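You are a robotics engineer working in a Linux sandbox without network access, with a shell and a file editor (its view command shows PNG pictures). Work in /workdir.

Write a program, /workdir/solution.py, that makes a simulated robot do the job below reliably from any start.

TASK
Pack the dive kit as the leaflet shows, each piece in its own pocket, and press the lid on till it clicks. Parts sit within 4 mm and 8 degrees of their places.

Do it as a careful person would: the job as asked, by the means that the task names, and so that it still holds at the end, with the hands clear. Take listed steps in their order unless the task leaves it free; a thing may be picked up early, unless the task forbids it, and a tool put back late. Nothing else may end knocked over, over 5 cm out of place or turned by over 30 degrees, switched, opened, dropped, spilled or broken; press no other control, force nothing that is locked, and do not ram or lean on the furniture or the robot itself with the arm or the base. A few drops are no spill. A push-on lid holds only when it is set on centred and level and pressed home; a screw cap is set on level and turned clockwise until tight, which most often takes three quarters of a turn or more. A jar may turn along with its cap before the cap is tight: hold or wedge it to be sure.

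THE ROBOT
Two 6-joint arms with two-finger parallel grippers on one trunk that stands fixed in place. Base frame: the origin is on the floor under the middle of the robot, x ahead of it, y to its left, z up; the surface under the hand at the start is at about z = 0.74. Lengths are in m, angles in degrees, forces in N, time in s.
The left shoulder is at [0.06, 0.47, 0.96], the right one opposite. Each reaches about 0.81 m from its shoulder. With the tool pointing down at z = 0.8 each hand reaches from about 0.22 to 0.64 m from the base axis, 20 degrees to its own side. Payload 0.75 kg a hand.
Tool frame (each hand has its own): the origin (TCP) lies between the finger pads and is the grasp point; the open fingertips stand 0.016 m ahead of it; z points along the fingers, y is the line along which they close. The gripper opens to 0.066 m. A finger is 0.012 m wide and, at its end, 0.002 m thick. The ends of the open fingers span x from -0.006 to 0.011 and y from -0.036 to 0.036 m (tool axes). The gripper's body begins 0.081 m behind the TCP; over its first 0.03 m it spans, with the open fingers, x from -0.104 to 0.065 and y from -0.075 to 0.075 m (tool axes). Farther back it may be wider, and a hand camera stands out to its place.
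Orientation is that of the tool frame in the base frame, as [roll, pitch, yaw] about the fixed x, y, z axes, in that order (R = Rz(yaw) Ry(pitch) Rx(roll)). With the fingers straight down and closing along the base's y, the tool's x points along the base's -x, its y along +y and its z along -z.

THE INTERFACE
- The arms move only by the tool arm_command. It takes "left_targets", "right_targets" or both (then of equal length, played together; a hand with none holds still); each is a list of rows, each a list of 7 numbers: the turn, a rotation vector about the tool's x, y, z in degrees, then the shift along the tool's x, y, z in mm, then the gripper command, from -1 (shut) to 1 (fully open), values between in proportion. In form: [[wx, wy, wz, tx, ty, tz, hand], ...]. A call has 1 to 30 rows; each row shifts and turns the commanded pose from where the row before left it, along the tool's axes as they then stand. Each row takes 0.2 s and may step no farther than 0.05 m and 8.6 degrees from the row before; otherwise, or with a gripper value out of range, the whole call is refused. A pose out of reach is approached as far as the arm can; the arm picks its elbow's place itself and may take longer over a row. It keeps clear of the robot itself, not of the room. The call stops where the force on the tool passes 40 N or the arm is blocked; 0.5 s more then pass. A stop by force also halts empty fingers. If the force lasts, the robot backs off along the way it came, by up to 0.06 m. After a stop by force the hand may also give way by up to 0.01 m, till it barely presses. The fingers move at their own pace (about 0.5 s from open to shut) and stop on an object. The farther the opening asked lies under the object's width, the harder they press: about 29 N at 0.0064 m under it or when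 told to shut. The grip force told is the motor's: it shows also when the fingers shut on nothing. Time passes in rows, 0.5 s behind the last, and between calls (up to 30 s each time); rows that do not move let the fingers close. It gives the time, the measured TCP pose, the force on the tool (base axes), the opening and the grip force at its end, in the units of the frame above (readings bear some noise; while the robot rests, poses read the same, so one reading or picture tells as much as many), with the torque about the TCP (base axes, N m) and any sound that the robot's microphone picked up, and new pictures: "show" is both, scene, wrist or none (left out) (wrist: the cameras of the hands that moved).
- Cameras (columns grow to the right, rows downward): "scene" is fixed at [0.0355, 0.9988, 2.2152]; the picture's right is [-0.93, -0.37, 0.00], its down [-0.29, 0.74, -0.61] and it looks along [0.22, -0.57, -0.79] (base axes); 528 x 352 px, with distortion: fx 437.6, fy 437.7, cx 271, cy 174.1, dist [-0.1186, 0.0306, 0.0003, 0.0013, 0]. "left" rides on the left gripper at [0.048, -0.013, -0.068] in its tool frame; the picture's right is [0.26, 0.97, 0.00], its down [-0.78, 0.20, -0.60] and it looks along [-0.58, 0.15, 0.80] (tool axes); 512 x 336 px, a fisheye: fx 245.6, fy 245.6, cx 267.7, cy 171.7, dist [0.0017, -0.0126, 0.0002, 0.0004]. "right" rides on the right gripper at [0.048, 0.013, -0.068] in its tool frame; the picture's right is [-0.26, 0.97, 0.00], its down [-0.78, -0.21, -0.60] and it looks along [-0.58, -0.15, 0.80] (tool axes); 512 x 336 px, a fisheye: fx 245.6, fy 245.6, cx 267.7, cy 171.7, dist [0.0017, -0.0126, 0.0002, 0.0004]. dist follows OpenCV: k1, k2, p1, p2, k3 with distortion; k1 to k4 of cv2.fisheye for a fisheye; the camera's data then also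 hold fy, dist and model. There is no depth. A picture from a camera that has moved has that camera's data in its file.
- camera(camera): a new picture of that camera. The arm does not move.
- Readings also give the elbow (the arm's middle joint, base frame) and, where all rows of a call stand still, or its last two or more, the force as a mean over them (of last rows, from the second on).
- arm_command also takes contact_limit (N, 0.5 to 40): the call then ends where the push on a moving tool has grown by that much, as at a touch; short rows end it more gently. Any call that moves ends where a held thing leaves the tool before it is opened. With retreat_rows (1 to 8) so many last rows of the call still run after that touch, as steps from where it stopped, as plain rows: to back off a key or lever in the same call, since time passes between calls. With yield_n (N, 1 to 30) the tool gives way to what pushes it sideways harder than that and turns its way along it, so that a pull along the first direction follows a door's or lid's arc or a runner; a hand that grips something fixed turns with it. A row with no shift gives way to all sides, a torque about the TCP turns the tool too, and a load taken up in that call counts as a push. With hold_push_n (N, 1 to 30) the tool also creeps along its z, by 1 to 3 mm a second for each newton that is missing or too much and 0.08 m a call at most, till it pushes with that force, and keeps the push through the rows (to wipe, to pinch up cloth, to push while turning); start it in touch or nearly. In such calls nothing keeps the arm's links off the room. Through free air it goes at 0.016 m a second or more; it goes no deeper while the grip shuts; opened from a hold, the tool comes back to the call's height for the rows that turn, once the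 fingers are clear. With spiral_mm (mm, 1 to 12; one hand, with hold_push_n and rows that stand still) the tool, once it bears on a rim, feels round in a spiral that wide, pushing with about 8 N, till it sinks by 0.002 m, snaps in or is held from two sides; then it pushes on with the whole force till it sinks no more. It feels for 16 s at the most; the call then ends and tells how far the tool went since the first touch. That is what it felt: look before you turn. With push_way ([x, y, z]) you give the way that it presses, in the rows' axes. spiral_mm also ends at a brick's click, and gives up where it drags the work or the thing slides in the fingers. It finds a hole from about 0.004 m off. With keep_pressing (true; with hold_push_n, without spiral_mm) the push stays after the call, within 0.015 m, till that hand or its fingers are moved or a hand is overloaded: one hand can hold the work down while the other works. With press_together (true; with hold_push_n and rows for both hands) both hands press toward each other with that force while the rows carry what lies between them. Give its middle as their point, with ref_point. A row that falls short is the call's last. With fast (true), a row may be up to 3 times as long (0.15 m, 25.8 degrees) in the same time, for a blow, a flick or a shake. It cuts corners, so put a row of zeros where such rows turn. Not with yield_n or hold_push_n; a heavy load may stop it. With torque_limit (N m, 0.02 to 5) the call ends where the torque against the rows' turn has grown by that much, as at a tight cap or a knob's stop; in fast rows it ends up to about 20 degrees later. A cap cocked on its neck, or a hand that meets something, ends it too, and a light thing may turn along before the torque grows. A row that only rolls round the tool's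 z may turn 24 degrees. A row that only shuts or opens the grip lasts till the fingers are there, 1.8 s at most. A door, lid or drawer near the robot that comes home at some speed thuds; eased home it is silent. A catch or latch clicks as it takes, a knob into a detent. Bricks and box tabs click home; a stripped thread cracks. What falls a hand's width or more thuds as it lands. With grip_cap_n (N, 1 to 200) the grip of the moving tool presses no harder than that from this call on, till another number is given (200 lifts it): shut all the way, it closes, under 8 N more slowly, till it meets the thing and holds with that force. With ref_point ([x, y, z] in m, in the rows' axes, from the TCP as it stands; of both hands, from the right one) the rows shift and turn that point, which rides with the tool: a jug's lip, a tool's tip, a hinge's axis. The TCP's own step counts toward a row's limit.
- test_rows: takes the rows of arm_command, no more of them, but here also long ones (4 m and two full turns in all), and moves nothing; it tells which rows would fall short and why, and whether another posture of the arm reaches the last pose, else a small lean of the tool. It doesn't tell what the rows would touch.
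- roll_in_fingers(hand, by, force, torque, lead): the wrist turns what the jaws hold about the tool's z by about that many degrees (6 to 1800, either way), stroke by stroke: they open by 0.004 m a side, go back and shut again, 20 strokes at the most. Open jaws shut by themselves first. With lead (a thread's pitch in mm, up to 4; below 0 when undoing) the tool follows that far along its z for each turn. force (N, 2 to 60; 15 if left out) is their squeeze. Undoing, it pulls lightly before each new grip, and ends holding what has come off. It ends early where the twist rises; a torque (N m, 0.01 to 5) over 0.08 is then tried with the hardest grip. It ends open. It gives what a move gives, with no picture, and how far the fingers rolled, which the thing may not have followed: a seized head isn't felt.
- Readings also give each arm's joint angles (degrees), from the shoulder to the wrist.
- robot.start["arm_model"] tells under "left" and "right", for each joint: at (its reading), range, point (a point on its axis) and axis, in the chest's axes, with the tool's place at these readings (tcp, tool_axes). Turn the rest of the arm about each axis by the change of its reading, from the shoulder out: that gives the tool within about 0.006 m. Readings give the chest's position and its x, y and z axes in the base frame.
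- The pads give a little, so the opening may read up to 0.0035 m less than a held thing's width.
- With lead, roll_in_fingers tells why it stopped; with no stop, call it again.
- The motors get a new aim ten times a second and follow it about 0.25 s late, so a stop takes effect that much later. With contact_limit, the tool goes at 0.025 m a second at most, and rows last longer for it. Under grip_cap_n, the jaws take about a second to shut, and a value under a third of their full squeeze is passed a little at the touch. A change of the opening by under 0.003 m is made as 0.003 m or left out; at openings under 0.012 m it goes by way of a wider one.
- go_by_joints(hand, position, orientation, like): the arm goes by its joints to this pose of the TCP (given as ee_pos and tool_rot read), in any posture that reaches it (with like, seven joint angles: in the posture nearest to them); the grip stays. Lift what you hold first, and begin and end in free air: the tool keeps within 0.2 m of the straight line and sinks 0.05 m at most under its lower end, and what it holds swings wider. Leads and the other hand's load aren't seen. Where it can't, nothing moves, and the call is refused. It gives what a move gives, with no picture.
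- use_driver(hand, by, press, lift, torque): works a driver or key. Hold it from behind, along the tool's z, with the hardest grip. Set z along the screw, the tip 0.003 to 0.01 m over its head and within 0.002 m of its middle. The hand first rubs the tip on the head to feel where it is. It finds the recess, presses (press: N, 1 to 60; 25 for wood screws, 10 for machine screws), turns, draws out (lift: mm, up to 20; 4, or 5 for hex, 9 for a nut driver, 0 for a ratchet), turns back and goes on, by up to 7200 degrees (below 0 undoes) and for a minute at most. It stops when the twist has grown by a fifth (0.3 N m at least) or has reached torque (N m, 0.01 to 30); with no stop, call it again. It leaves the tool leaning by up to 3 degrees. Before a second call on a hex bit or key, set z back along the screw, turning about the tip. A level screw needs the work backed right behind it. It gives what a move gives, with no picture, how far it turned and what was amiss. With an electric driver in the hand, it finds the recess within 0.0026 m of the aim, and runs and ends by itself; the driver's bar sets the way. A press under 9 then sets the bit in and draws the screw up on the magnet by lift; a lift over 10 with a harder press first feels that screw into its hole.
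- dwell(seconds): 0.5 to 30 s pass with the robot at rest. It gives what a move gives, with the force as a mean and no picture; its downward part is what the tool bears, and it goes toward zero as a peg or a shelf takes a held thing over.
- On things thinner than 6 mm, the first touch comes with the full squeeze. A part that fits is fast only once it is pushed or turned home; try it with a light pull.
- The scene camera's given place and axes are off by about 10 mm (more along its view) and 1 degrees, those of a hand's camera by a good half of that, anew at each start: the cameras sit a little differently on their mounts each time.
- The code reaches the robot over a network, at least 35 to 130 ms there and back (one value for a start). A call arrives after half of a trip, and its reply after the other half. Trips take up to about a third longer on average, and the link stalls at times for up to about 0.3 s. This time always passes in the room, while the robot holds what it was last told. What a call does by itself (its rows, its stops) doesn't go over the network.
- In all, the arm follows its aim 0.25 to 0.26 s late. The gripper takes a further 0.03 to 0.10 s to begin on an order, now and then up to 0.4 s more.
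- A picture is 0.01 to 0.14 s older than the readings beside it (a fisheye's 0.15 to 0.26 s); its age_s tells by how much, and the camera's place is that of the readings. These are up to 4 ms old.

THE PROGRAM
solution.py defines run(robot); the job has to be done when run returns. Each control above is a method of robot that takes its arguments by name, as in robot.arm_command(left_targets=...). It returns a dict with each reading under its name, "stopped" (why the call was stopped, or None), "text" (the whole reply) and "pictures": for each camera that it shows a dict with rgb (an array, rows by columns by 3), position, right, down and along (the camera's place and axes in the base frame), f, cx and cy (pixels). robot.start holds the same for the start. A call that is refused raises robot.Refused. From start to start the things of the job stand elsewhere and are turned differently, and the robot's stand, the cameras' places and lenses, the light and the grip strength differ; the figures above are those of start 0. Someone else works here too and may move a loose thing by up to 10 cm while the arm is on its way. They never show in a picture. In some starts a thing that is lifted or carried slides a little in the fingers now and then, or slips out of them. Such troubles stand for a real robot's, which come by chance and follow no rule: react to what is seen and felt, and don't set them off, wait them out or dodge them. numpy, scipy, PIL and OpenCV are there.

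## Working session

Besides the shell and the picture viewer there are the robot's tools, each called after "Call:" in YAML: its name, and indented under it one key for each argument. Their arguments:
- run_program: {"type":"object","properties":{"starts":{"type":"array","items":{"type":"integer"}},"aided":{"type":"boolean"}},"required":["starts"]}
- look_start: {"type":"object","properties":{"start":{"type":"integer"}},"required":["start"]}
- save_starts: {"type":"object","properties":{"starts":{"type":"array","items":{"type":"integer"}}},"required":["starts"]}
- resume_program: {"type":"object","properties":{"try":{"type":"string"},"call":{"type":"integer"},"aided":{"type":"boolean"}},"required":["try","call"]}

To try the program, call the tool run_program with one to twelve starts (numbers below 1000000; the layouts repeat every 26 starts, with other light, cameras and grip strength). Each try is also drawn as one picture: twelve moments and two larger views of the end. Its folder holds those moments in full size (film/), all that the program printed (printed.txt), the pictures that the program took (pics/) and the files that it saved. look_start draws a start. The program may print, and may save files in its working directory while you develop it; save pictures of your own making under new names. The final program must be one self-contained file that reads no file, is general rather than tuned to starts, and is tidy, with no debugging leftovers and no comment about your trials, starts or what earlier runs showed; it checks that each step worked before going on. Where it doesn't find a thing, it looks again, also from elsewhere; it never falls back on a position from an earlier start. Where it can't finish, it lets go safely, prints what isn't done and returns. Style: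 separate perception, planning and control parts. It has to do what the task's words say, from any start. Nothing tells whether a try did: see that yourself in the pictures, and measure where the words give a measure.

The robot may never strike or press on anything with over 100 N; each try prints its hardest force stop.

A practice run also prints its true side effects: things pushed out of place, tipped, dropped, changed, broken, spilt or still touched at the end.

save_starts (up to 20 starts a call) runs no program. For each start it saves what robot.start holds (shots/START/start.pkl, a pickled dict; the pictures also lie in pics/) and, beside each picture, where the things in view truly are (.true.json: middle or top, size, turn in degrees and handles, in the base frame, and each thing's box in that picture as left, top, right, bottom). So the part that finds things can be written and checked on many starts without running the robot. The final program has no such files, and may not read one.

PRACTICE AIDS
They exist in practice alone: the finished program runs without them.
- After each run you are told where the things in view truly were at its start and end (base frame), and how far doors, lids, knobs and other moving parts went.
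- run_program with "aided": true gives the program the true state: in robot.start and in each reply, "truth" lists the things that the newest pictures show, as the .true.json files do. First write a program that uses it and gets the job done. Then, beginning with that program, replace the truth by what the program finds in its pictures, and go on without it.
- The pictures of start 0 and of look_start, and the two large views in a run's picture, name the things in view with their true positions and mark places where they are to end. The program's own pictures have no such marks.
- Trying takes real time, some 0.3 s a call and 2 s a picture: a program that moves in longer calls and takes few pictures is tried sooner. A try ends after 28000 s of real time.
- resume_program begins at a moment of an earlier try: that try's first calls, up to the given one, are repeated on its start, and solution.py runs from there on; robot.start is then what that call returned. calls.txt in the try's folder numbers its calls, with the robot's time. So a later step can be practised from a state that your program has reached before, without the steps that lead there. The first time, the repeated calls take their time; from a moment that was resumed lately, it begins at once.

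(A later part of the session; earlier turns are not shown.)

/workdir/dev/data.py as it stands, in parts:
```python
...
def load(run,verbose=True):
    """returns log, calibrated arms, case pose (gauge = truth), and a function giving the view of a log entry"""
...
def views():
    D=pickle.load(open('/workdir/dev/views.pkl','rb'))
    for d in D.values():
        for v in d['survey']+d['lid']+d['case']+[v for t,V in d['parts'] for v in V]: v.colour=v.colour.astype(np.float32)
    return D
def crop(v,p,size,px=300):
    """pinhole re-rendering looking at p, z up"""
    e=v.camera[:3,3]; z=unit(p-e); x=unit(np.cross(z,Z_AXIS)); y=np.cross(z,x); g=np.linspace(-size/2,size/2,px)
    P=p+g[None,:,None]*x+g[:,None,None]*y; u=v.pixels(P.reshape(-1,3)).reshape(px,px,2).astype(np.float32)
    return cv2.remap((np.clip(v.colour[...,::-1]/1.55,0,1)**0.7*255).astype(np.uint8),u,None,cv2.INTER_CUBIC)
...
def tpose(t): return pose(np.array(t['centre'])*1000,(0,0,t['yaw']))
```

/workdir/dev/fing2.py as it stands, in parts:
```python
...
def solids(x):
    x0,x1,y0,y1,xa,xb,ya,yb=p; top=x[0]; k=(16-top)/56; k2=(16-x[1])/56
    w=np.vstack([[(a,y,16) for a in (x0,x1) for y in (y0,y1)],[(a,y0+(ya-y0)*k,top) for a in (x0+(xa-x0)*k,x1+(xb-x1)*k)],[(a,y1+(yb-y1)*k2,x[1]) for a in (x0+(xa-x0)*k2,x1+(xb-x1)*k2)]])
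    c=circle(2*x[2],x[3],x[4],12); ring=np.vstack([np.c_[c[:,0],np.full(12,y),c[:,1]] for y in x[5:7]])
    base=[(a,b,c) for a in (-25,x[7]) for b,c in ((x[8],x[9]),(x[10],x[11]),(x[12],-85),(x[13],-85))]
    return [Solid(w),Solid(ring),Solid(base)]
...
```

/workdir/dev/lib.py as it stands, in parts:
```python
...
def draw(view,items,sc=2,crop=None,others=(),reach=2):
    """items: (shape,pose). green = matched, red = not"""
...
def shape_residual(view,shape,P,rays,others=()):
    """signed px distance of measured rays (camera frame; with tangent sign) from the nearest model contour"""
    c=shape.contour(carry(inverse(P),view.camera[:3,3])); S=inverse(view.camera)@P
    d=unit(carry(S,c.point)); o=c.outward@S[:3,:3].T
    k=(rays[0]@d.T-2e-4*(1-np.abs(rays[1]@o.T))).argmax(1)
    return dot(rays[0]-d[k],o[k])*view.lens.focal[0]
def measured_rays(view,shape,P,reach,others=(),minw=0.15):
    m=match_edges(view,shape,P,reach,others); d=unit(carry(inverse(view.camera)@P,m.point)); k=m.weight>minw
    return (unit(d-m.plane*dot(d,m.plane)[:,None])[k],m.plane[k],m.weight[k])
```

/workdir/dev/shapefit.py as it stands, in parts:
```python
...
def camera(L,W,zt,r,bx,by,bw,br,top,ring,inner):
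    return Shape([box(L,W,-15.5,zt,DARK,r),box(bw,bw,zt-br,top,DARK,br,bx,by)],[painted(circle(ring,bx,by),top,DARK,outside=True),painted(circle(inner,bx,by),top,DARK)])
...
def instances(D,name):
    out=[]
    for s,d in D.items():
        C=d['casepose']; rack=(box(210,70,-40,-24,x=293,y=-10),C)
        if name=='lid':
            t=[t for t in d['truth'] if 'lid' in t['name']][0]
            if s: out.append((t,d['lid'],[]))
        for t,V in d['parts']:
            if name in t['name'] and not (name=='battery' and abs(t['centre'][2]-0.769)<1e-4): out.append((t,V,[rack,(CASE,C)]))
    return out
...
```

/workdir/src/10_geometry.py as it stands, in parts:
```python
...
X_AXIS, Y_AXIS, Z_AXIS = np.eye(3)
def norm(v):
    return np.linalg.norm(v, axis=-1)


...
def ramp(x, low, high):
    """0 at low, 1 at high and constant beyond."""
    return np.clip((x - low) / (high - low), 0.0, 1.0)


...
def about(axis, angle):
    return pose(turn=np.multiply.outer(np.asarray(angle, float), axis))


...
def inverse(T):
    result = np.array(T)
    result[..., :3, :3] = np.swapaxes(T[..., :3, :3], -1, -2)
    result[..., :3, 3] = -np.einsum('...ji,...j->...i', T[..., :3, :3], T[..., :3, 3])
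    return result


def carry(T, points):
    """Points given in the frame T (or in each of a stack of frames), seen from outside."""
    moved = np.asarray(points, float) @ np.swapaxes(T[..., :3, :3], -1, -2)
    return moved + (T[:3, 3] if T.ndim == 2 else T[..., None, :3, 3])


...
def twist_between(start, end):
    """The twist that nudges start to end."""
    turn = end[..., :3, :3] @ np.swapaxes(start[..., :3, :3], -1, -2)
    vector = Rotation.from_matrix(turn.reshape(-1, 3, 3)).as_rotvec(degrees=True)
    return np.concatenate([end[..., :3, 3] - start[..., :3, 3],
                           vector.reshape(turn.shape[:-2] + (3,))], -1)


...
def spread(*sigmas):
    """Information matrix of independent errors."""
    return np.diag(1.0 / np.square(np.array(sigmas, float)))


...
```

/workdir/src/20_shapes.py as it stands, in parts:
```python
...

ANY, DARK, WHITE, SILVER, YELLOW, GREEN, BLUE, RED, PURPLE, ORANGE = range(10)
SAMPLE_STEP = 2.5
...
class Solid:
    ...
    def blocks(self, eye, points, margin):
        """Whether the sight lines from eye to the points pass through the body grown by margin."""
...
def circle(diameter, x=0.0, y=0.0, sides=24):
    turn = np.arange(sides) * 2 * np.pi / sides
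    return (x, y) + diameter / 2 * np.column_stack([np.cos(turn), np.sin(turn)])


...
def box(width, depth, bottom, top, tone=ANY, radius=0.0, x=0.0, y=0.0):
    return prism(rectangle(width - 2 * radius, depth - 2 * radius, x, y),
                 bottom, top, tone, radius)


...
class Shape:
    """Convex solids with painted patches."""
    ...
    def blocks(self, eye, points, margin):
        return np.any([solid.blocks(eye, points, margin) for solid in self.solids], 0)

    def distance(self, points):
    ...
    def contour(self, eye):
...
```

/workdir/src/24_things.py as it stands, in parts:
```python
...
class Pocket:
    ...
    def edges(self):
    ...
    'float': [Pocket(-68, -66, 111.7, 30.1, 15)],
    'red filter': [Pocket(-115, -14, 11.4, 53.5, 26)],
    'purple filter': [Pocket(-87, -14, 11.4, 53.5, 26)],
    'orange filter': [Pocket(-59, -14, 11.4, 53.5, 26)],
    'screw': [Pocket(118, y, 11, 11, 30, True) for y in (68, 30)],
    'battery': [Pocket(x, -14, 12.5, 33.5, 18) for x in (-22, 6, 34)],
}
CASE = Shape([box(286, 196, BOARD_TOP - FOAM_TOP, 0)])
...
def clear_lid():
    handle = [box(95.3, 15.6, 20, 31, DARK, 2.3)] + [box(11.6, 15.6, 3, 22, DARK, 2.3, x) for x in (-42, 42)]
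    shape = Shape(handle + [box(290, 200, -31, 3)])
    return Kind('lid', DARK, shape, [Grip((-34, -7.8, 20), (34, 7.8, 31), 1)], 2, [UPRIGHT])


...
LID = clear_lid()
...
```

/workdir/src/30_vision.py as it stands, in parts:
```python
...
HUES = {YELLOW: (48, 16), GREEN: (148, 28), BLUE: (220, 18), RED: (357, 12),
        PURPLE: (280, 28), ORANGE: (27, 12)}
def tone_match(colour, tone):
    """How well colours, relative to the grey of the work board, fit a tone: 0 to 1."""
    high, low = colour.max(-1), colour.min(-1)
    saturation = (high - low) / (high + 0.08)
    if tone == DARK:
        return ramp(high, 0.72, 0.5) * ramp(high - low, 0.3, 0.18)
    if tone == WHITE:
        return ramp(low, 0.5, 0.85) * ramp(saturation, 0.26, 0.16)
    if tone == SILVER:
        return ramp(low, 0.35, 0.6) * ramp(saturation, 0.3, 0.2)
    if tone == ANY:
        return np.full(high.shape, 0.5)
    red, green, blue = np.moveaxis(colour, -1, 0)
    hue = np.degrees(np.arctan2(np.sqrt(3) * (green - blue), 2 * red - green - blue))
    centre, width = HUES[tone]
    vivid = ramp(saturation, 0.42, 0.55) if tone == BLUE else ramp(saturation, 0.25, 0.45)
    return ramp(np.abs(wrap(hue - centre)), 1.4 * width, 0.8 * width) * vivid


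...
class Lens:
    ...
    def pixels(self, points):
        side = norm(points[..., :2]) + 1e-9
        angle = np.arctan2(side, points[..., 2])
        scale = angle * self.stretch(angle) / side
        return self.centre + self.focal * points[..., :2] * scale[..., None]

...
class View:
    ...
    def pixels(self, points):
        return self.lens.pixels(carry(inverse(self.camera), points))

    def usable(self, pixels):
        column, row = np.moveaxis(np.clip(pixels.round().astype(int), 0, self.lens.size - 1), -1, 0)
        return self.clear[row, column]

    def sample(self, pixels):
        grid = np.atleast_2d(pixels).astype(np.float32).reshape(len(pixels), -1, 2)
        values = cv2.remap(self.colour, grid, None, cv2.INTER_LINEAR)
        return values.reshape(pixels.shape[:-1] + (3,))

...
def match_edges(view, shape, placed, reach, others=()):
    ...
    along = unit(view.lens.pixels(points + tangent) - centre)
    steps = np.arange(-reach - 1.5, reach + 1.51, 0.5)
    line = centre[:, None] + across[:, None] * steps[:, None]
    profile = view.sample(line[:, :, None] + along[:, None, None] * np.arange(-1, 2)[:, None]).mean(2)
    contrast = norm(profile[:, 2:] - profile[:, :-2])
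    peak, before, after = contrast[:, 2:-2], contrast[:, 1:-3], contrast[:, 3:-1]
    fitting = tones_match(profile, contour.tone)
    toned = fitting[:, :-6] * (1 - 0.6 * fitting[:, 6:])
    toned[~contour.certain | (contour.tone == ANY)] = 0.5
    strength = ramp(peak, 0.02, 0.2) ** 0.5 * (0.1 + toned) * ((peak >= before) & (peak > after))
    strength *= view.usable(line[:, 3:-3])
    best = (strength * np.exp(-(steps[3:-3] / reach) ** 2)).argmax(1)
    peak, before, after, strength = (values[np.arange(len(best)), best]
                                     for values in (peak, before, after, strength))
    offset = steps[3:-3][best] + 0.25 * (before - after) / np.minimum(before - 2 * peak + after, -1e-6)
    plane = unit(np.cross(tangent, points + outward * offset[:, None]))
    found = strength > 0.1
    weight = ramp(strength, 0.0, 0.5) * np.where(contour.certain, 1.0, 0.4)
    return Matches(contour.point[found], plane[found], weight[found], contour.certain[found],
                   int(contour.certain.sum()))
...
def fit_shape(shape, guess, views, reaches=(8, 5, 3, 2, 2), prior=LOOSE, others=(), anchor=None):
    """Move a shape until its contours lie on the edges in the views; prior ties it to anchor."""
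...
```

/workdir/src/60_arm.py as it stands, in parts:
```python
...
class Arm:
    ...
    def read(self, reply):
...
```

View /workdir/view/a.png

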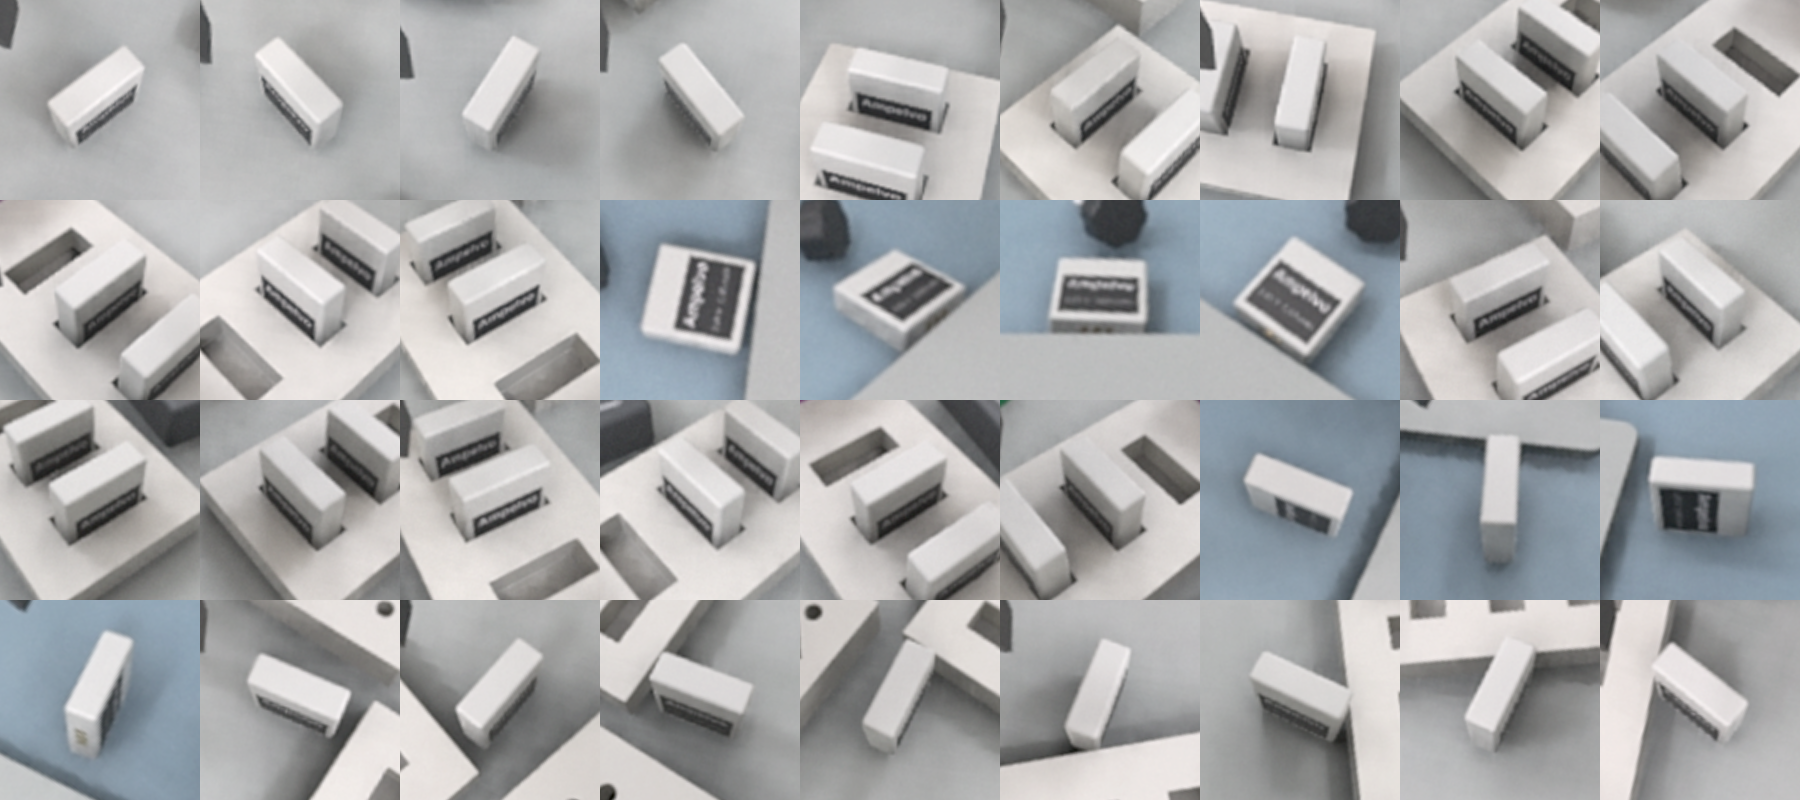

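```bash
cd /workdir && cat > dev/t13.py <<'E'
from data import *
D=views(); out=[]
for s in (0,13):
    t=[t for t in D[s]['truth'] if 'lid' in t['name']][0]; V=D[s]['lid']; P=tpose(t); print(t)
    P=fit_shape(LID.shape,P,V,(3,2,2),spread(2,2,.1,.05,.05,1)).pose; print(twist_between(tpose(t),P))
    row=[]
    for ax,half,span in ((0,143,70),(1,98,110)):
      for sg in (1,-1):
        u=np.arange(half-22,half+12,0.125); z=np.arange(10,-36,-0.125); prof=[]
        for v in V:
          for a0 in np.arange(-span,span,20):
            acc=[]
            ok=True
            for a in np.arange(a0,a0+20,4):
                X=np.zeros((len(z),len(u),3)); X[...,ax]=sg*u; X[...,1-ax]=a; X[...,2]=z[:,None]
                px=v.pixels(carry(P,X.reshape(-1,3))).reshape(len(z),len(u),2)
                if v.usable(px).mean()<0.99: ok=False; break
                acc.append(v.sample(px).mean(2))
            if ok: m=np.mean(acc,0); prof.append(m/np.median(m))
        im=np.quantile(prof,0.75,axis=0) if prof else np.zeros((len(z),len(u)))
        im=cv2.cvtColor(np.clip((im-0.5)*400,0,255).astype(np.uint8),cv2.COLOR_GRAY2BGR)
        for k in range(half-20,half+12,5):
            for zz in range(5,-36,-5): cv2.circle(im,(int((k-u[0])*8),int((10-zz)*8)),1,(0,0,255) if k==half or zz==-30 else (0,255,255),-1)
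        cv2.putText(im,'%d ax%d %+d n%d'%(s,ax,sg,len(prof)),(3,14),0,0.5,(255,0,0)); row.append(im)
    out.append(np.hstack(row))
cv2.imwrite('/workdir/view/a.png',np.vstack(out))
E
cd dev; python t13.py
```

```text
{'name': 'clear case lid', 'centre': [0.475, 0.325, 0.779], 'size': [0.286, 0.196, 0.062], 'yaw': 1.0, 'tilt': 0, 'foot_top_z': [0.748, 0.81]}
[ 0.01 -0.16 -0.05 -0.12 -0.16 -1.01]
{'name': 'clear case lid', 'centre': [0.45, 0.258, 0.779], 'size': [0.286, 0.196, 0.062], 'yaw': 0.0, 'tilt': 0, 'foot_top_z': [0.748, 0.81]}
[-0.51 -0.13 -0.18  0.04  0.12 -0.29]
```

View /workdir/view/a.png

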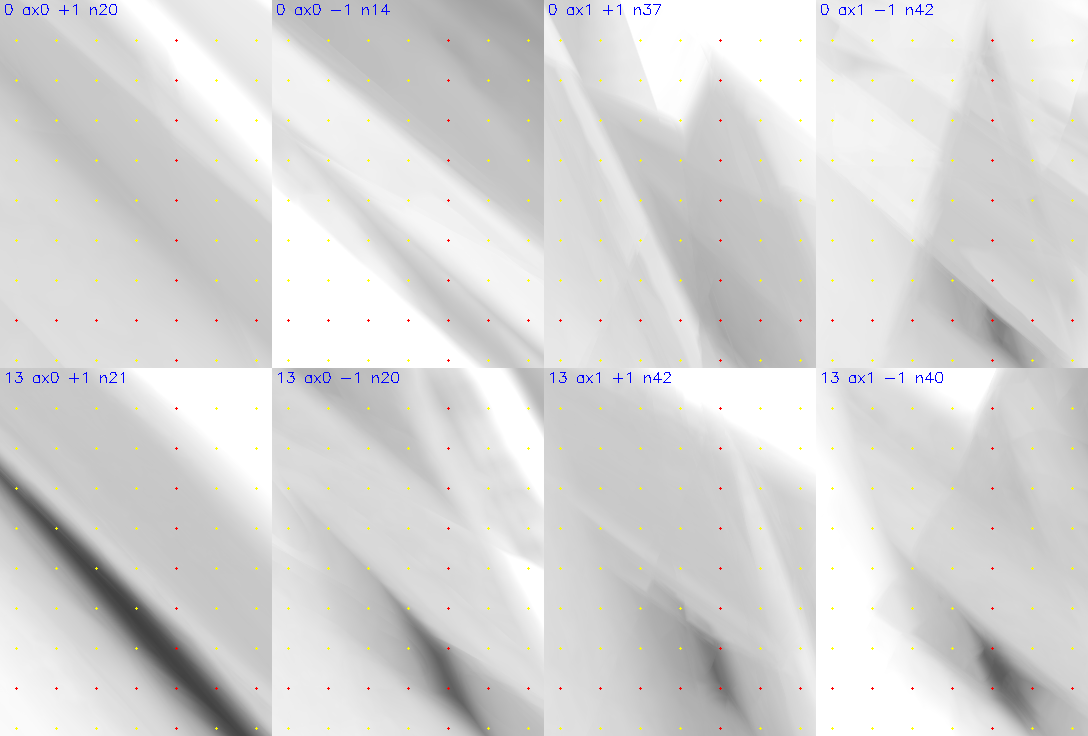

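```bash
cd /workdir && cat > dev/t14.py <<'E'
from data import *
D=views(); out=[]
for s in (0,13):
    V=D[s]['case']+D[s]['lid']+D[s]['survey']; P=D[s]['casepose']
    row=[]
    for ax,half,span in ((0,143,60),(1,98,100)):
      for sg in (1,-1):
        u=np.arange(half-22,half+12,0.125); z=np.arange(10,-36,-0.125); prof=[]
        for v in V:
          for a0 in np.arange(-span,span,40):
            X=np.zeros((len(z),len(u),3)); X[...,ax]=sg*u; X[...,1-ax]=a0; X[...,2]=z[:,None]
            px=v.pixels(carry(P,X.reshape(-1,3))).reshape(len(z),len(u),2)
            if v.usable(px).mean()<0.99 or norm(carry(P,X[0,0])-v.camera[:3,3])>350: continue
            prof.append(v.sample(px))
        prof=np.array(prof); o=tone_match(prof,ORANGE).mean(0); d=tone_match(prof,DARK).mean(0)
        im=(np.dstack([d**3,(o**3+d**3)/2,o**3])*255).astype(np.uint8)
        for k in range(half-20,half+12,5):
            for zz in range(5,-36,-5): cv2.circle(im,(int((k-u[0])*8),int((10-zz)*8)),1,(0,0,255) if k==half or zz==0 else (0,255,255),-1)
        cv2.putText(im,'%d ax%d %+d n%d'%(s,ax,sg,len(prof)),(3,14),0,0.5,(255,255,255)); row.append(im)
    out.append(np.hstack(row))
out=np.vstack(out)
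c=[crop(v,carry(D[0]['casepose'],p),60,368) for v,p in ((D[0]['lid'][2],[-140,90,-5]),(D[0]['lid'][1],[-140,-90,-5]),(D[0]['survey'][0],[140,-90,-5]),(D[0]['survey'][1],[140,90,-5]))]
cv2.imwrite('/workdir/view/a.png',np.hstack([out,np.vstack(c[:2]),np.vstack(c[2:])]))
E
cd dev; python t14.py
```

```text
(no output)
```

View /workdir/view/a.png

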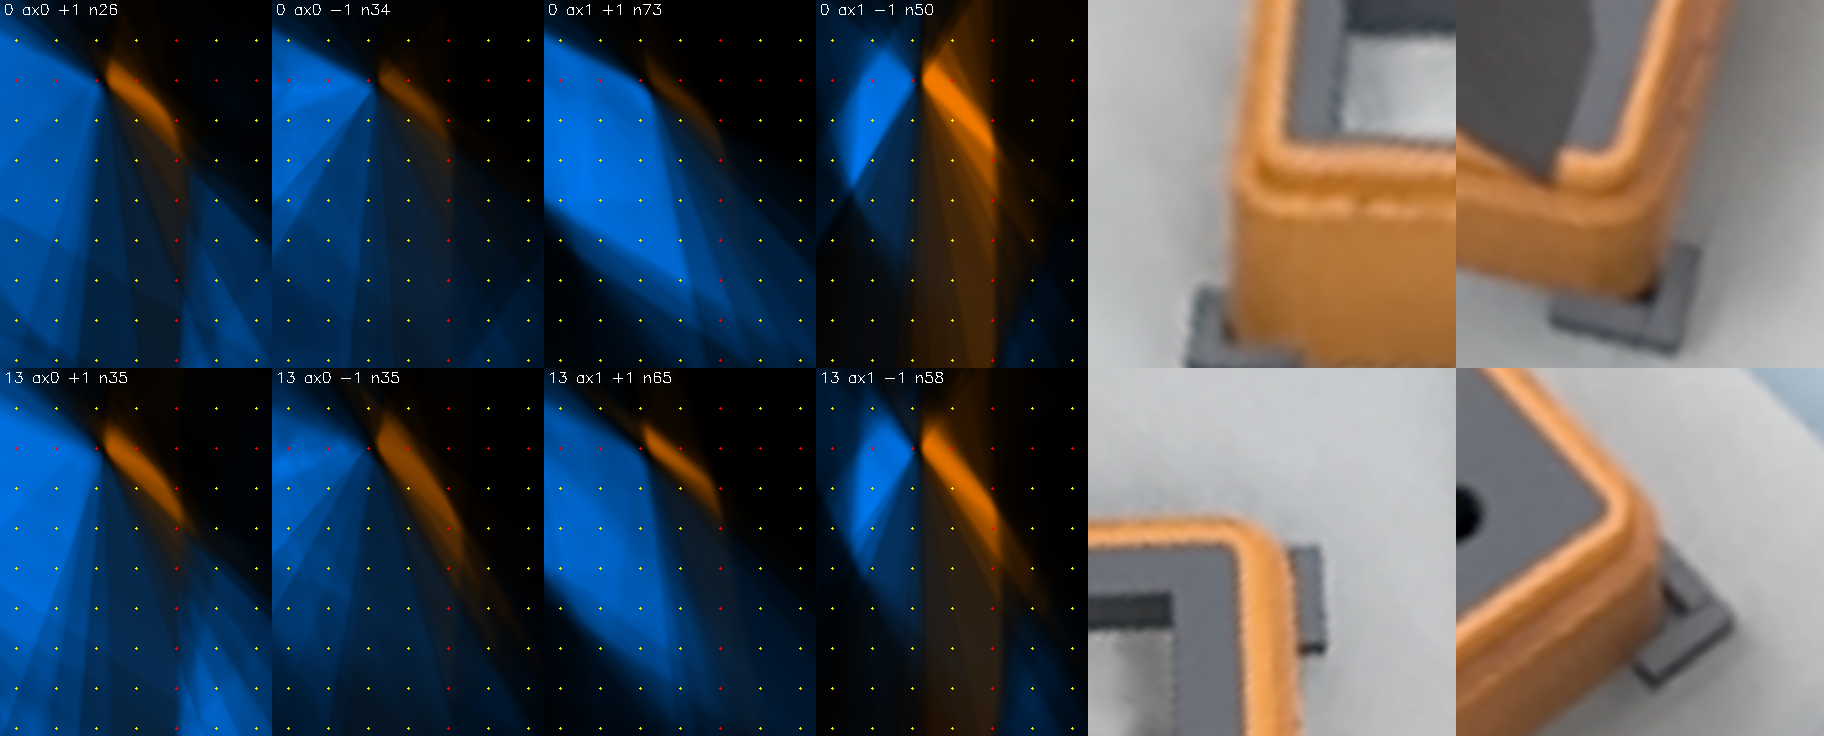

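```bash
cd /workdir && cat > dev/t15.py <<'E'
from data import *
D=views(); ims=[]
for s in (0,13):
    t=[t for t in D[s]['truth'] if 'lid' in t['name']][0]; V=D[s]['lid']; P=tpose(t)
    H=Shape(LID.shape.solids[:3])
    for sh in (LID.shape,H):
        f=fit_shape(sh,P,V,(3,2,2,2),spread(2,2,.1,.05,.05,2)); print(s,'all',twist_between(P,f.pose),round(f.quality,2))
        for v in V:
            g=fit_shape(sh,P,[v],(3,2,2,2),spread(2,2,.1,.05,.05,2)); print('   ',twist_between(P,g.pose),round(g.quality,2))
    ims+=[draw(v,[(H,f.pose)],3,150) for v in V[:4]]
cv2.imwrite('/workdir/view/a.png',np.vstack([np.hstack(ims[:4]),np.hstack(ims[4:])]))
E
cd dev; python t15.py
```

```text
0 all [ 0.16 -0.15 -0.05 -0.11 -0.17 -1.07] 0.43
    [ 1.57 -0.07 -0.04 -0.02 -0.02 -0.77] 0.63
    [-0.37  0.59 -0.16 -0.03 -0.02 -0.57] 0.57
    [-0.31  0.44 -0.04 -0.02 -0.03 -1.67] 0.77
    [-3.9   1.77  0.03 -0.    0.01  0.14] 0.26
    [-6.24 -2.3  -0.02  0.    0.01 -0.34] 0.34
    [ 3.34 -1.6  -0.03  0.01 -0.01 -1.15] 0.29
0 all [-0.3   0.34 -0.13  0.    0.   -0.21] 0.52
    [-0.07  0.14 -0.   -0.    0.   -0.3 ] 0.94
    [-0.17  0.05  0.    0.    0.   -0.25] 0.96
    [-0.17  1.27 -0.01 -0.   -0.   -0.23] 0.94
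    [ 0.88  2.45  0.01 -0.    0.   -0.26] 0.1
    [0. 0. 0. 0. 0. 0.] 0.0
    [ 0.32  0.62 -0.   -0.    0.    2.01] 0.06
13 all [-0.53 -0.12 -0.18  0.04  0.13 -0.36] 0.73
    [ 0.7   1.69 -0.18 -0.04  0.01  0.55] 0.86
    [-0.49 -0.46 -0.06 -0.    0.01 -0.1 ] 0.72
    [-1.29 -0.67 -0.06  0.04  0.07 -0.52] 0.86
    [-0.66 -0.03 -0.15 -0.03  0.05 -0.58] 0.86
    [-0.16 -0.36 -0.08 -0.03  0.02  0.  ] 0.53
    [ 0.53  0.5   0.07  0.02 -0.01  0.05] 0.76
13 all [-0.15 -0.13 -0.05  0.   -0.    0.13] 0.96
    [ 0.17  0.72  0.01  0.   -0.    0.04] 0.94
    [-0.13 -0.44 -0.   -0.    0.   -0.03] 0.94
    [-0.07 -0.09 -0.01 -0.   -0.    0.01] 0.95
    [-0.24 -0.45  0.01  0.   -0.    0.  ] 0.91
    [ 0.3  -0.25  0.   -0.    0.    0.02] 0.94
    [-0.19  0.31 -0.01 -0.   -0.   -0.14] 0.91
```

View /workdir/view/a.png

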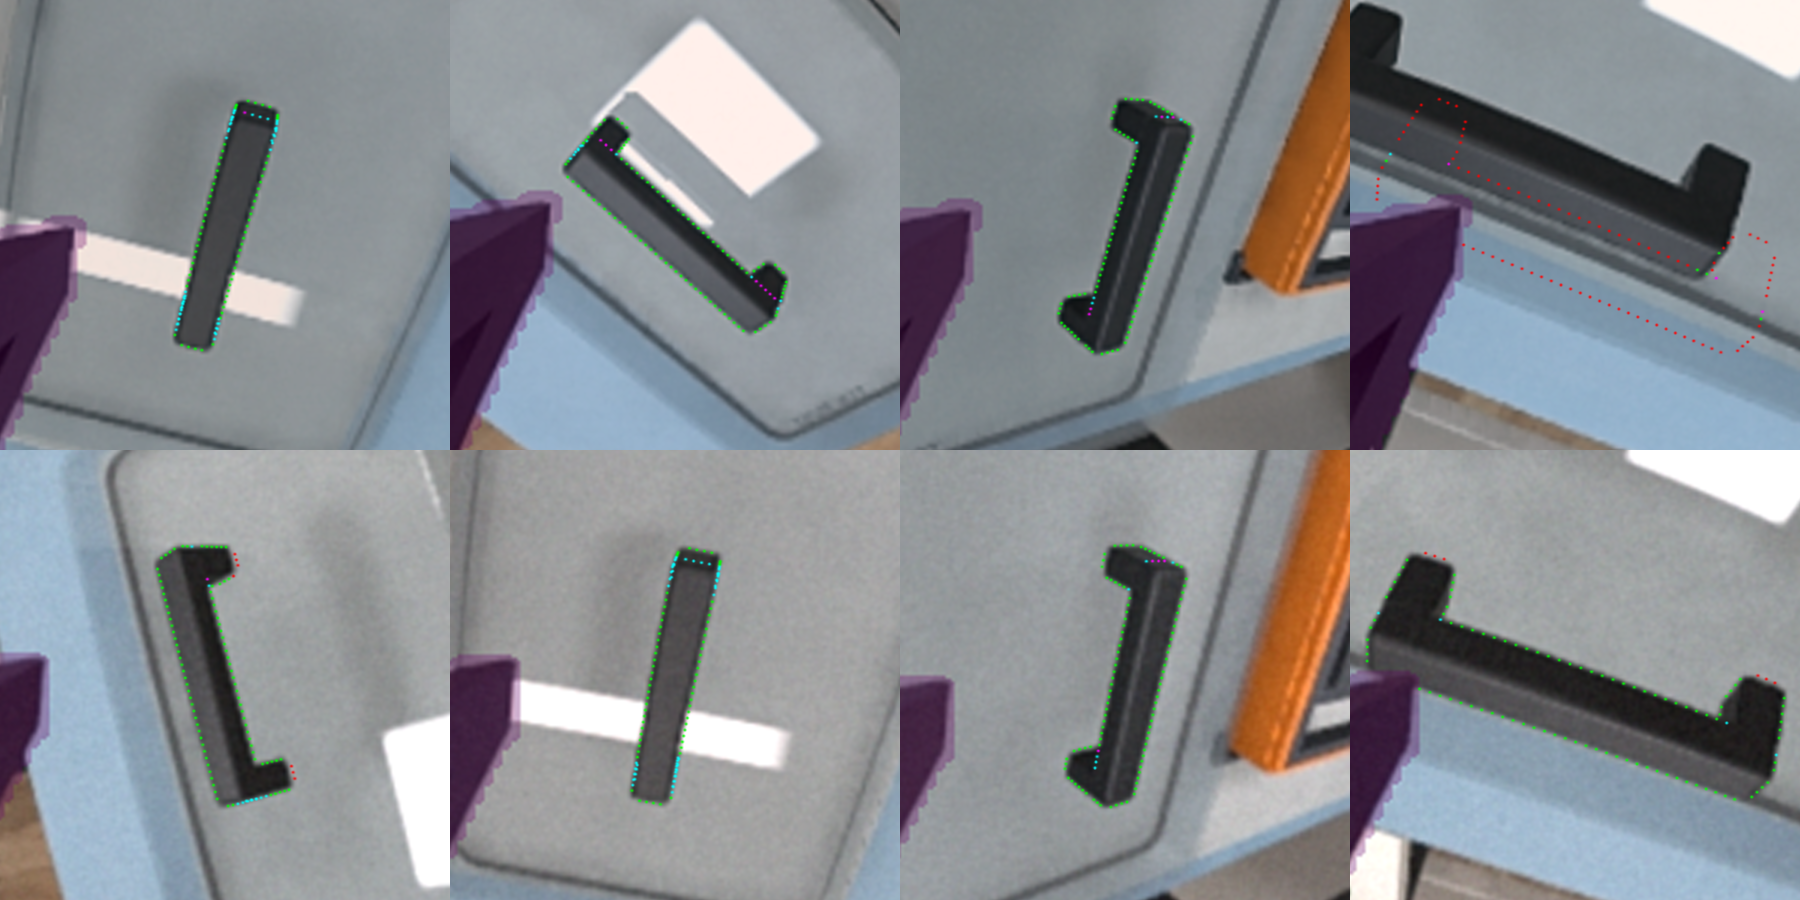

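```bash
cd /workdir && python - <<'E'
import re
p='src/24_things.py'; s=open(p).read()
s=s.replace("""    shape = Shape(handle + [box(290, 200, -31, 3)])
""","""    shape = Shape(handle + [box(286, 196, -31, 3, CLEAR)])
    shape.edges = shape.edges[shape.edges.point[:, 2] > 6]
""")
s=s.replace("Pocket(-115, -14, 11.4, 53.5, 26)","Pocket(-115, -14, 11.4, 53.5, 28)").replace("Pocket(-87, -14, 11.4, 53.5, 26)","Pocket(-87, -14, 11.4, 53.5, 28)").replace("Pocket(-59, -14, 11.4, 53.5, 26)","Pocket(-59, -14, 11.4, 53.5, 28)").replace("11, 11, 30, True","11, 11, 27, True").replace("12.5, 33.5, 18","12.5, 33.5, 19")
open(p,'w').write(s)
p='src/20_shapes.py'; s=open(p).read()
s=s.replace("ANY, DARK, WHITE, SILVER, YELLOW, GREEN, BLUE, RED, PURPLE, ORANGE = range(10)","ANY, DARK, WHITE, SILVER, YELLOW, GREEN, BLUE, RED, PURPLE, ORANGE, CLEAR = range(11)")
s=s.replace("return np.any([solid.blocks(eye, points, margin) for solid in self.solids], 0)","return np.any([solid.blocks(eye, points, margin)\n                       for solid in self.solids if solid.tone != CLEAR], 0)")
open(p,'w').write(s)
E
cat > dev/t16.py <<'E'
from data import *
log,arms,case,pics,view=load('014_start0',False); a=arms['left']; ims=[]; g=None
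L=pics('pick','left')+pics('place','left')
for i,l in enumerate(L):
    v=view(l,'left'); t=[t for t in l['reply']['truth'] if 'lid' in t['name']][0]; T=tpose(t)
    f=fit_shape(LID.shape,T,[v],(12,8,5,3,2,2),spread(5,5,5,3,3,3)); g=inverse(f.pose)@a.tool
    c=fit_shape(CASE,case,[v],(6,4,3,2,2),spread(2,2,3,.5,.5,.3),[(LID.shape,f.pose)])
    print(i,'q%.2f'%f.quality,twist_between(T,f.pose).round(1),t['tilt'],'g',twist_between(np.eye(4),g@about(Y_AXIS,-210)).round(1),'case q%.2f'%c.quality,twist_between(case,c.pose).round(1),'rel',twist_between(T,case@inverse(c.pose)@f.pose)[:3].round(1),a.force[2])
    if i in (1,3,4,10): ims.append(draw(v,[(LID.shape,f.pose),(CASE,c.pose)],1.7))
cv2.imwrite('/workdir/view/a.png',np.vstack([np.hstack(ims[:2]),np.hstack(ims[2:])]))
E
cd dev; python t16.py
```

```text
0 q0.94 [-0.3  0.3  0.4  0.1  0.3 -0.2] 0 g [10.7  0.1 73.  -0.9 -1.  -0.6] case q0.98 [-0.7  0.1 -0.5  0.1 -0.1 -0.1] rel [0.1 0.1 0.5] 0.5
1 q0.93 [-0.1 -0.1  0.3 -0.4  0.4 -0.1] 1 g [ 9.4 -0.4 36.7  1.1 -1.3 -0.3] case q0.97 [-0.4  0.4 -0.3  0.1 -0.1 -0. ] rel [ 0.3 -0.5  0.3] -8.7
2 q0.93 [ 0.   0.4  0.2 -0.4  1.1 -0.4] 2 g [ 9.5 -0.4 36.6  1.4 -0.9 -0.2] case q0.98 [-0.6  0.4 -0.6  0.1 -0.1 -0. ] rel [0.6 0.  0.2] -9.1
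3 q0.91 [-2.2  0.   0.4 -0.1  4.3 -0.1] 1 g [ 9.2  0.2 36.8 -2.6 -1.5 -0.3] case q0.66 [-0.3  0.   0.2  0.1  0.2  0. ] rel [-2.1  0.1  0.3] -2.0
4 q0.91 [-2.1 -0.   0.4  0.1  2.1 -0. ] 1 g [ 9.1  0.3 36.8 -2.9 -1.6 -0.3] case q0.69 [-0.4 -0.2 -0.   0.1  0.2  0. ] rel [-1.7  0.2  0.5] -2.6
5 q0.91 [-1.1  0.1 -0.3 -0.4  0.1  0.1] 2 g [ 9.   0.4 36.6 -3.  -1.4  0.2] case q0.63 [-0.4  0.2  0.   0.1  0.1  0. ] rel [-0.8 -0.  -0.3] -1.7
6 q0.91 [-0.5  0.3  0.6 -0.5 -0.   0.1] 1 g [ 9.   0.4 36.6 -2.8 -1.5  0.1] case q0.64 [-0.4  0.   0.1  0.   0.1 -0.1] rel [-0.2  0.2  0.6] 2.4
7 q0.91 [-0.4  0.4  0.3 -0.5 -0.1  0.2] 1 g [ 9.   0.3 36.6 -2.7 -1.5  0.1] case q0.64 [-0.3  0.1  0.1  0.1  0.1  0. ] rel [-0.1  0.3  0.2] 4.8
8 q0.91 [-0.5 -0.3  0.5 -0.3 -0.1  0.4] 0 g [ 9.1  0.4 36.3 -2.7 -1.3  0.1] case q0.65 [-0.4  0.2  0.1  0.1  0.1  0. ] rel [-0.1 -0.4  0.5] 4.8
9 q0.91 [ 1.   0.3  0.7 -0.1 -0.7  0.2] 2 g [ 9.2  0.5 36.  -2.6 -0.5  0.2] case q0.60 [-0.3  0.1  0.2  0.1  0.1  0. ] rel [1.3 0.2 0.5] 8.6
10 q0.91 [ 1.2  0.   0.6 -0.1 -0.7  0.1] 2 g [ 9.2  0.5 36.  -2.7 -0.4  0.3] case q0.60 [-0.2  0.1  0.1  0.   0.1 -0. ] rel [1.4 0.  0.5] 10.7
11 q0.91 [ 1.3 -0.1  0.7 -0.1 -0.7  0.1] 2 g [ 9.2  0.5 36.  -2.6 -0.4  0.3] case q0.60 [-0.3  0.1  0.2  0.   0.1 -0. ] rel [ 1.5 -0.2  0.5] 9.5
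12 q0.91 [ 1.4  0.   0.8 -0.1 -1.2  0.1] 2 g [ 9.3  0.5 35.9 -2.6 -0.3  0.2] case q0.61 [-0.2 -0.2  0.2  0.1  0.1  0. ] rel [1.6 0.3 0.6] 14.7
13 q0.91 [ 1.9 -0.5  0.7 -0.3 -1.4  0.1] 2 g [ 9.2  0.5 35.9 -2.6 -0.2  0.1] case q0.60 [ 0.2 -0.7  0.1  0.1  0.1  0. ] rel [1.7 0.3 0.6] 17.2
14 q0.91 [ 1.  -0.7  0.7 -0.3 -1.4  0.1] 2 g [ 9.2  0.5 35.9 -2.6 -0.2  0.1] case q0.59 [ 0.3 -1.   0.1  0.1  0.1 -0.1] rel [0.7 0.3 0.6] 17.3
15 q0.91 [ 1.4 -0.8  0.6 -0.5 -1.4  0.1] 2 g [ 9.1  0.5 35.9 -2.6 -0.2  0. ] case q0.60 [ 0.5 -1.1  0.1  0.1  0.1 -0. ] rel [0.8 0.3 0.6] 21.2
16 q0.91 [ 1.5  0.2  0.7 -0.4 -1.5  0.1] 2 g [ 9.1  0.5 35.8 -2.7 -0.2 -0.1] case q0.58 [ 0.6 -1.1  0.1  0.2  0.1 -0. ] rel [0.8 1.3 0.6] 23.0
17 q0.91 [ 1.6  0.4  0.9 -0.4 -1.6  0.1] 2 g [ 9.   0.5 35.7 -2.8 -0.1 -0.2] case q0.59 [ 0.6 -0.8  0.4  0.1  0.2 -0.1] rel [0.9 1.3 0.5] 25.1
18 q0.89 [ 2.   0.3  0.7 -0.4 -2.1  0.2] 2 g [ 8.2  0.4 34.  -2.8  0.4 -0.2] case q0.62 [ 0.8 -1.   0.2  0.1  0.1 -0. ] rel [1.1 1.3 0.5] 22.0
19 q0.89 [ 2.1  0.2  0.7 -0.2 -1.9  0.1] 2 g [ 8.1  0.4 33.8 -2.7  0.3 -0.2] case q0.61 [ 1.  -1.   0.2  0.1  0.1 -0. ] rel [1.  1.3 0.6] 20.8
20 q0.94 [ 1.6  1.   1.1  0.4 -1.2  0.1] 2 g [ 7.3 -1.4 94.2 -3.9  1.6 -0.2] case q0.71 [ 0.9 -0.6 -0.1  0.1  0.1 -0.1] rel [0.7 1.7 1.1] -6.9
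```

View /workdir/view/a.png

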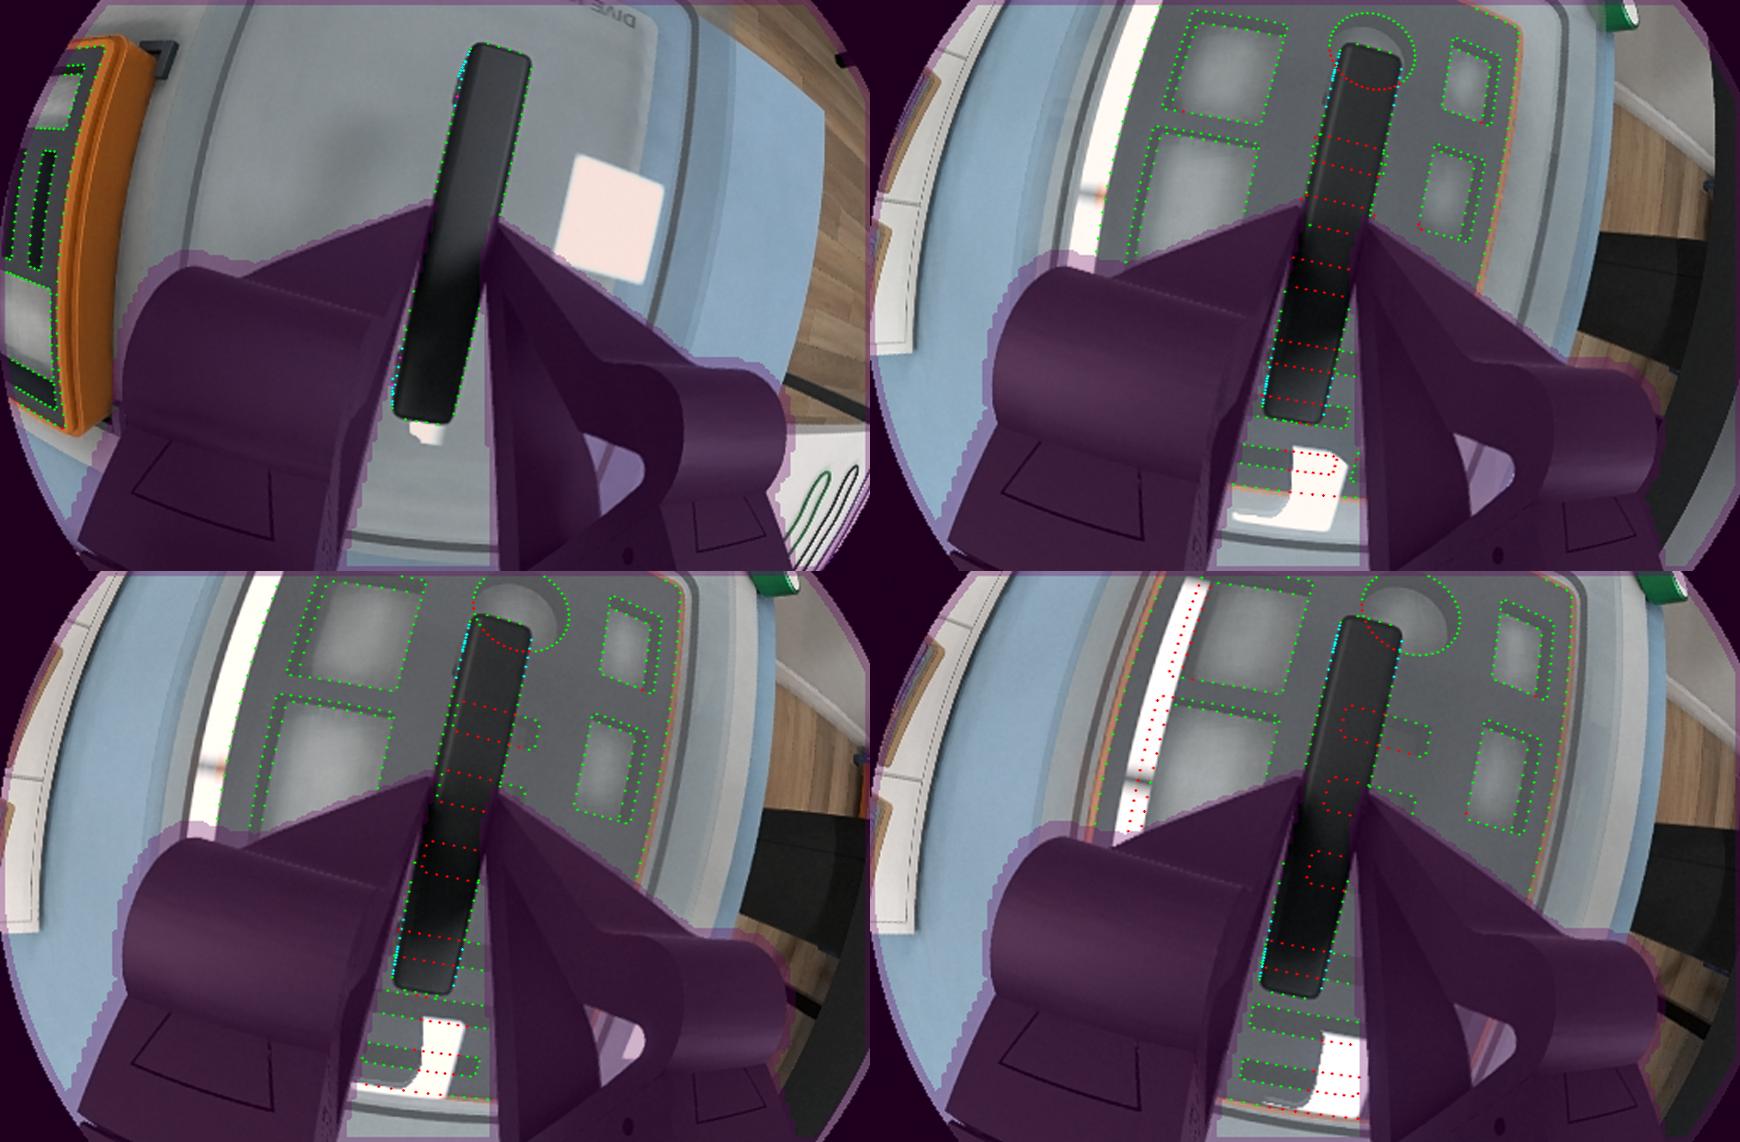

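```bash
cd /workdir && python - <<'E'
p='src/20_shapes.py'; s=open(p).read()
s=s.replace("ANY, DARK, WHITE, SILVER, YELLOW, GREEN, BLUE, RED, PURPLE, ORANGE, CLEAR = range(11)","ANY, DARK, DIM, CLEAR, WHITE, SILVER, YELLOW, GREEN, BLUE, RED, PURPLE, ORANGE = range(12)")
open(p,'w').write(s)
p='src/30_vision.py'; s=open(p).read()
s=s.replace("""    if tone == ANY:
        return np.full(high.shape, 0.5)""","""    if tone not in HUES:
        return np.full(high.shape, 0.5)""")
s=s.replace("""    toned[~contour.certain | (contour.tone == ANY)] = 0.5
""","""    toned[~contour.certain | (contour.tone == ANY)] = 0.5
    dim = contour.tone == DIM
    toned[dim] = ramp((profile[dim, 5:-1] - profile[dim, 1:-5]).mean(-1), 0.0, 0.1) - 0.1
""")
open(p,'w').write(s)
E
cat > dev/t17.py <<'E'
from data import *
D=views(); H=LID.shape
def mk(p):
    o,t,z0,z1=p; r=0.9
    S=[box(250,t,z0,z1,DIM,r,0,sg*(98+o-t/2)) for sg in (1,-1)]+[box(t,160,z0,z1,DIM,r,sg*(143+o-t/2),0) for sg in (1,-1)]
    sh=Shape(S,step=6); e=sh.edges; sh.edges=e[(norm(e.tangent[:,:2])>0.9)]; sh.edges.crisp[:]=False; return sh
data=[]
for s,sel in ((0,slice(0,3)),(13,slice(0,6))):
    t=[t for t in D[s]['truth'] if 'lid' in t['name']][0]; V=D[s]['lid'][sel]; P=fit_shape(H,tpose(t),V,(3,2,2,2),spread(2,2,.02,.02,.02,2)).pose
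    data+=[(v,P) for v in V]
p=np.array([0.3,3.3,-31,-25.])
for it in range(4):
    R=[measured_rays(v,mk(p),P,3 if it<2 else 2) for v,P in data]
    def res(p):
        sh=mk(p); return np.concatenate([shape_residual(v,sh,P,r)*np.sqrt(r[2]) for (v,P),r in zip(data,R) if len(r[0])])
    r=least_squares(res,p,loss='cauchy',f_scale=0.5,diff_step=None,x_scale=1,method='trf',jac='3-point'); p=r.x; print(p,len(r.fun),np.median(np.abs(r.fun)))
ims=[draw(v,[(mk(p),P)],1.2) for v,P in data]
cv2.imwrite('/workdir/view/a.png',np.vstack([np.hstack(ims[i:i+3]) for i in (0,3,6)]))
E
cd dev; python t17.py
```

```text
[  0.83   1.8  -30.53 -25.16] 1608 0.23575832168393876
[  0.84   1.8  -30.53 -25.17] 1576 0.234473574963812
[  0.85   1.8  -30.53 -25.17] 1574 0.23955121763263165
[  0.85   1.8  -30.53 -25.17] 1574 0.23744124696595492
```

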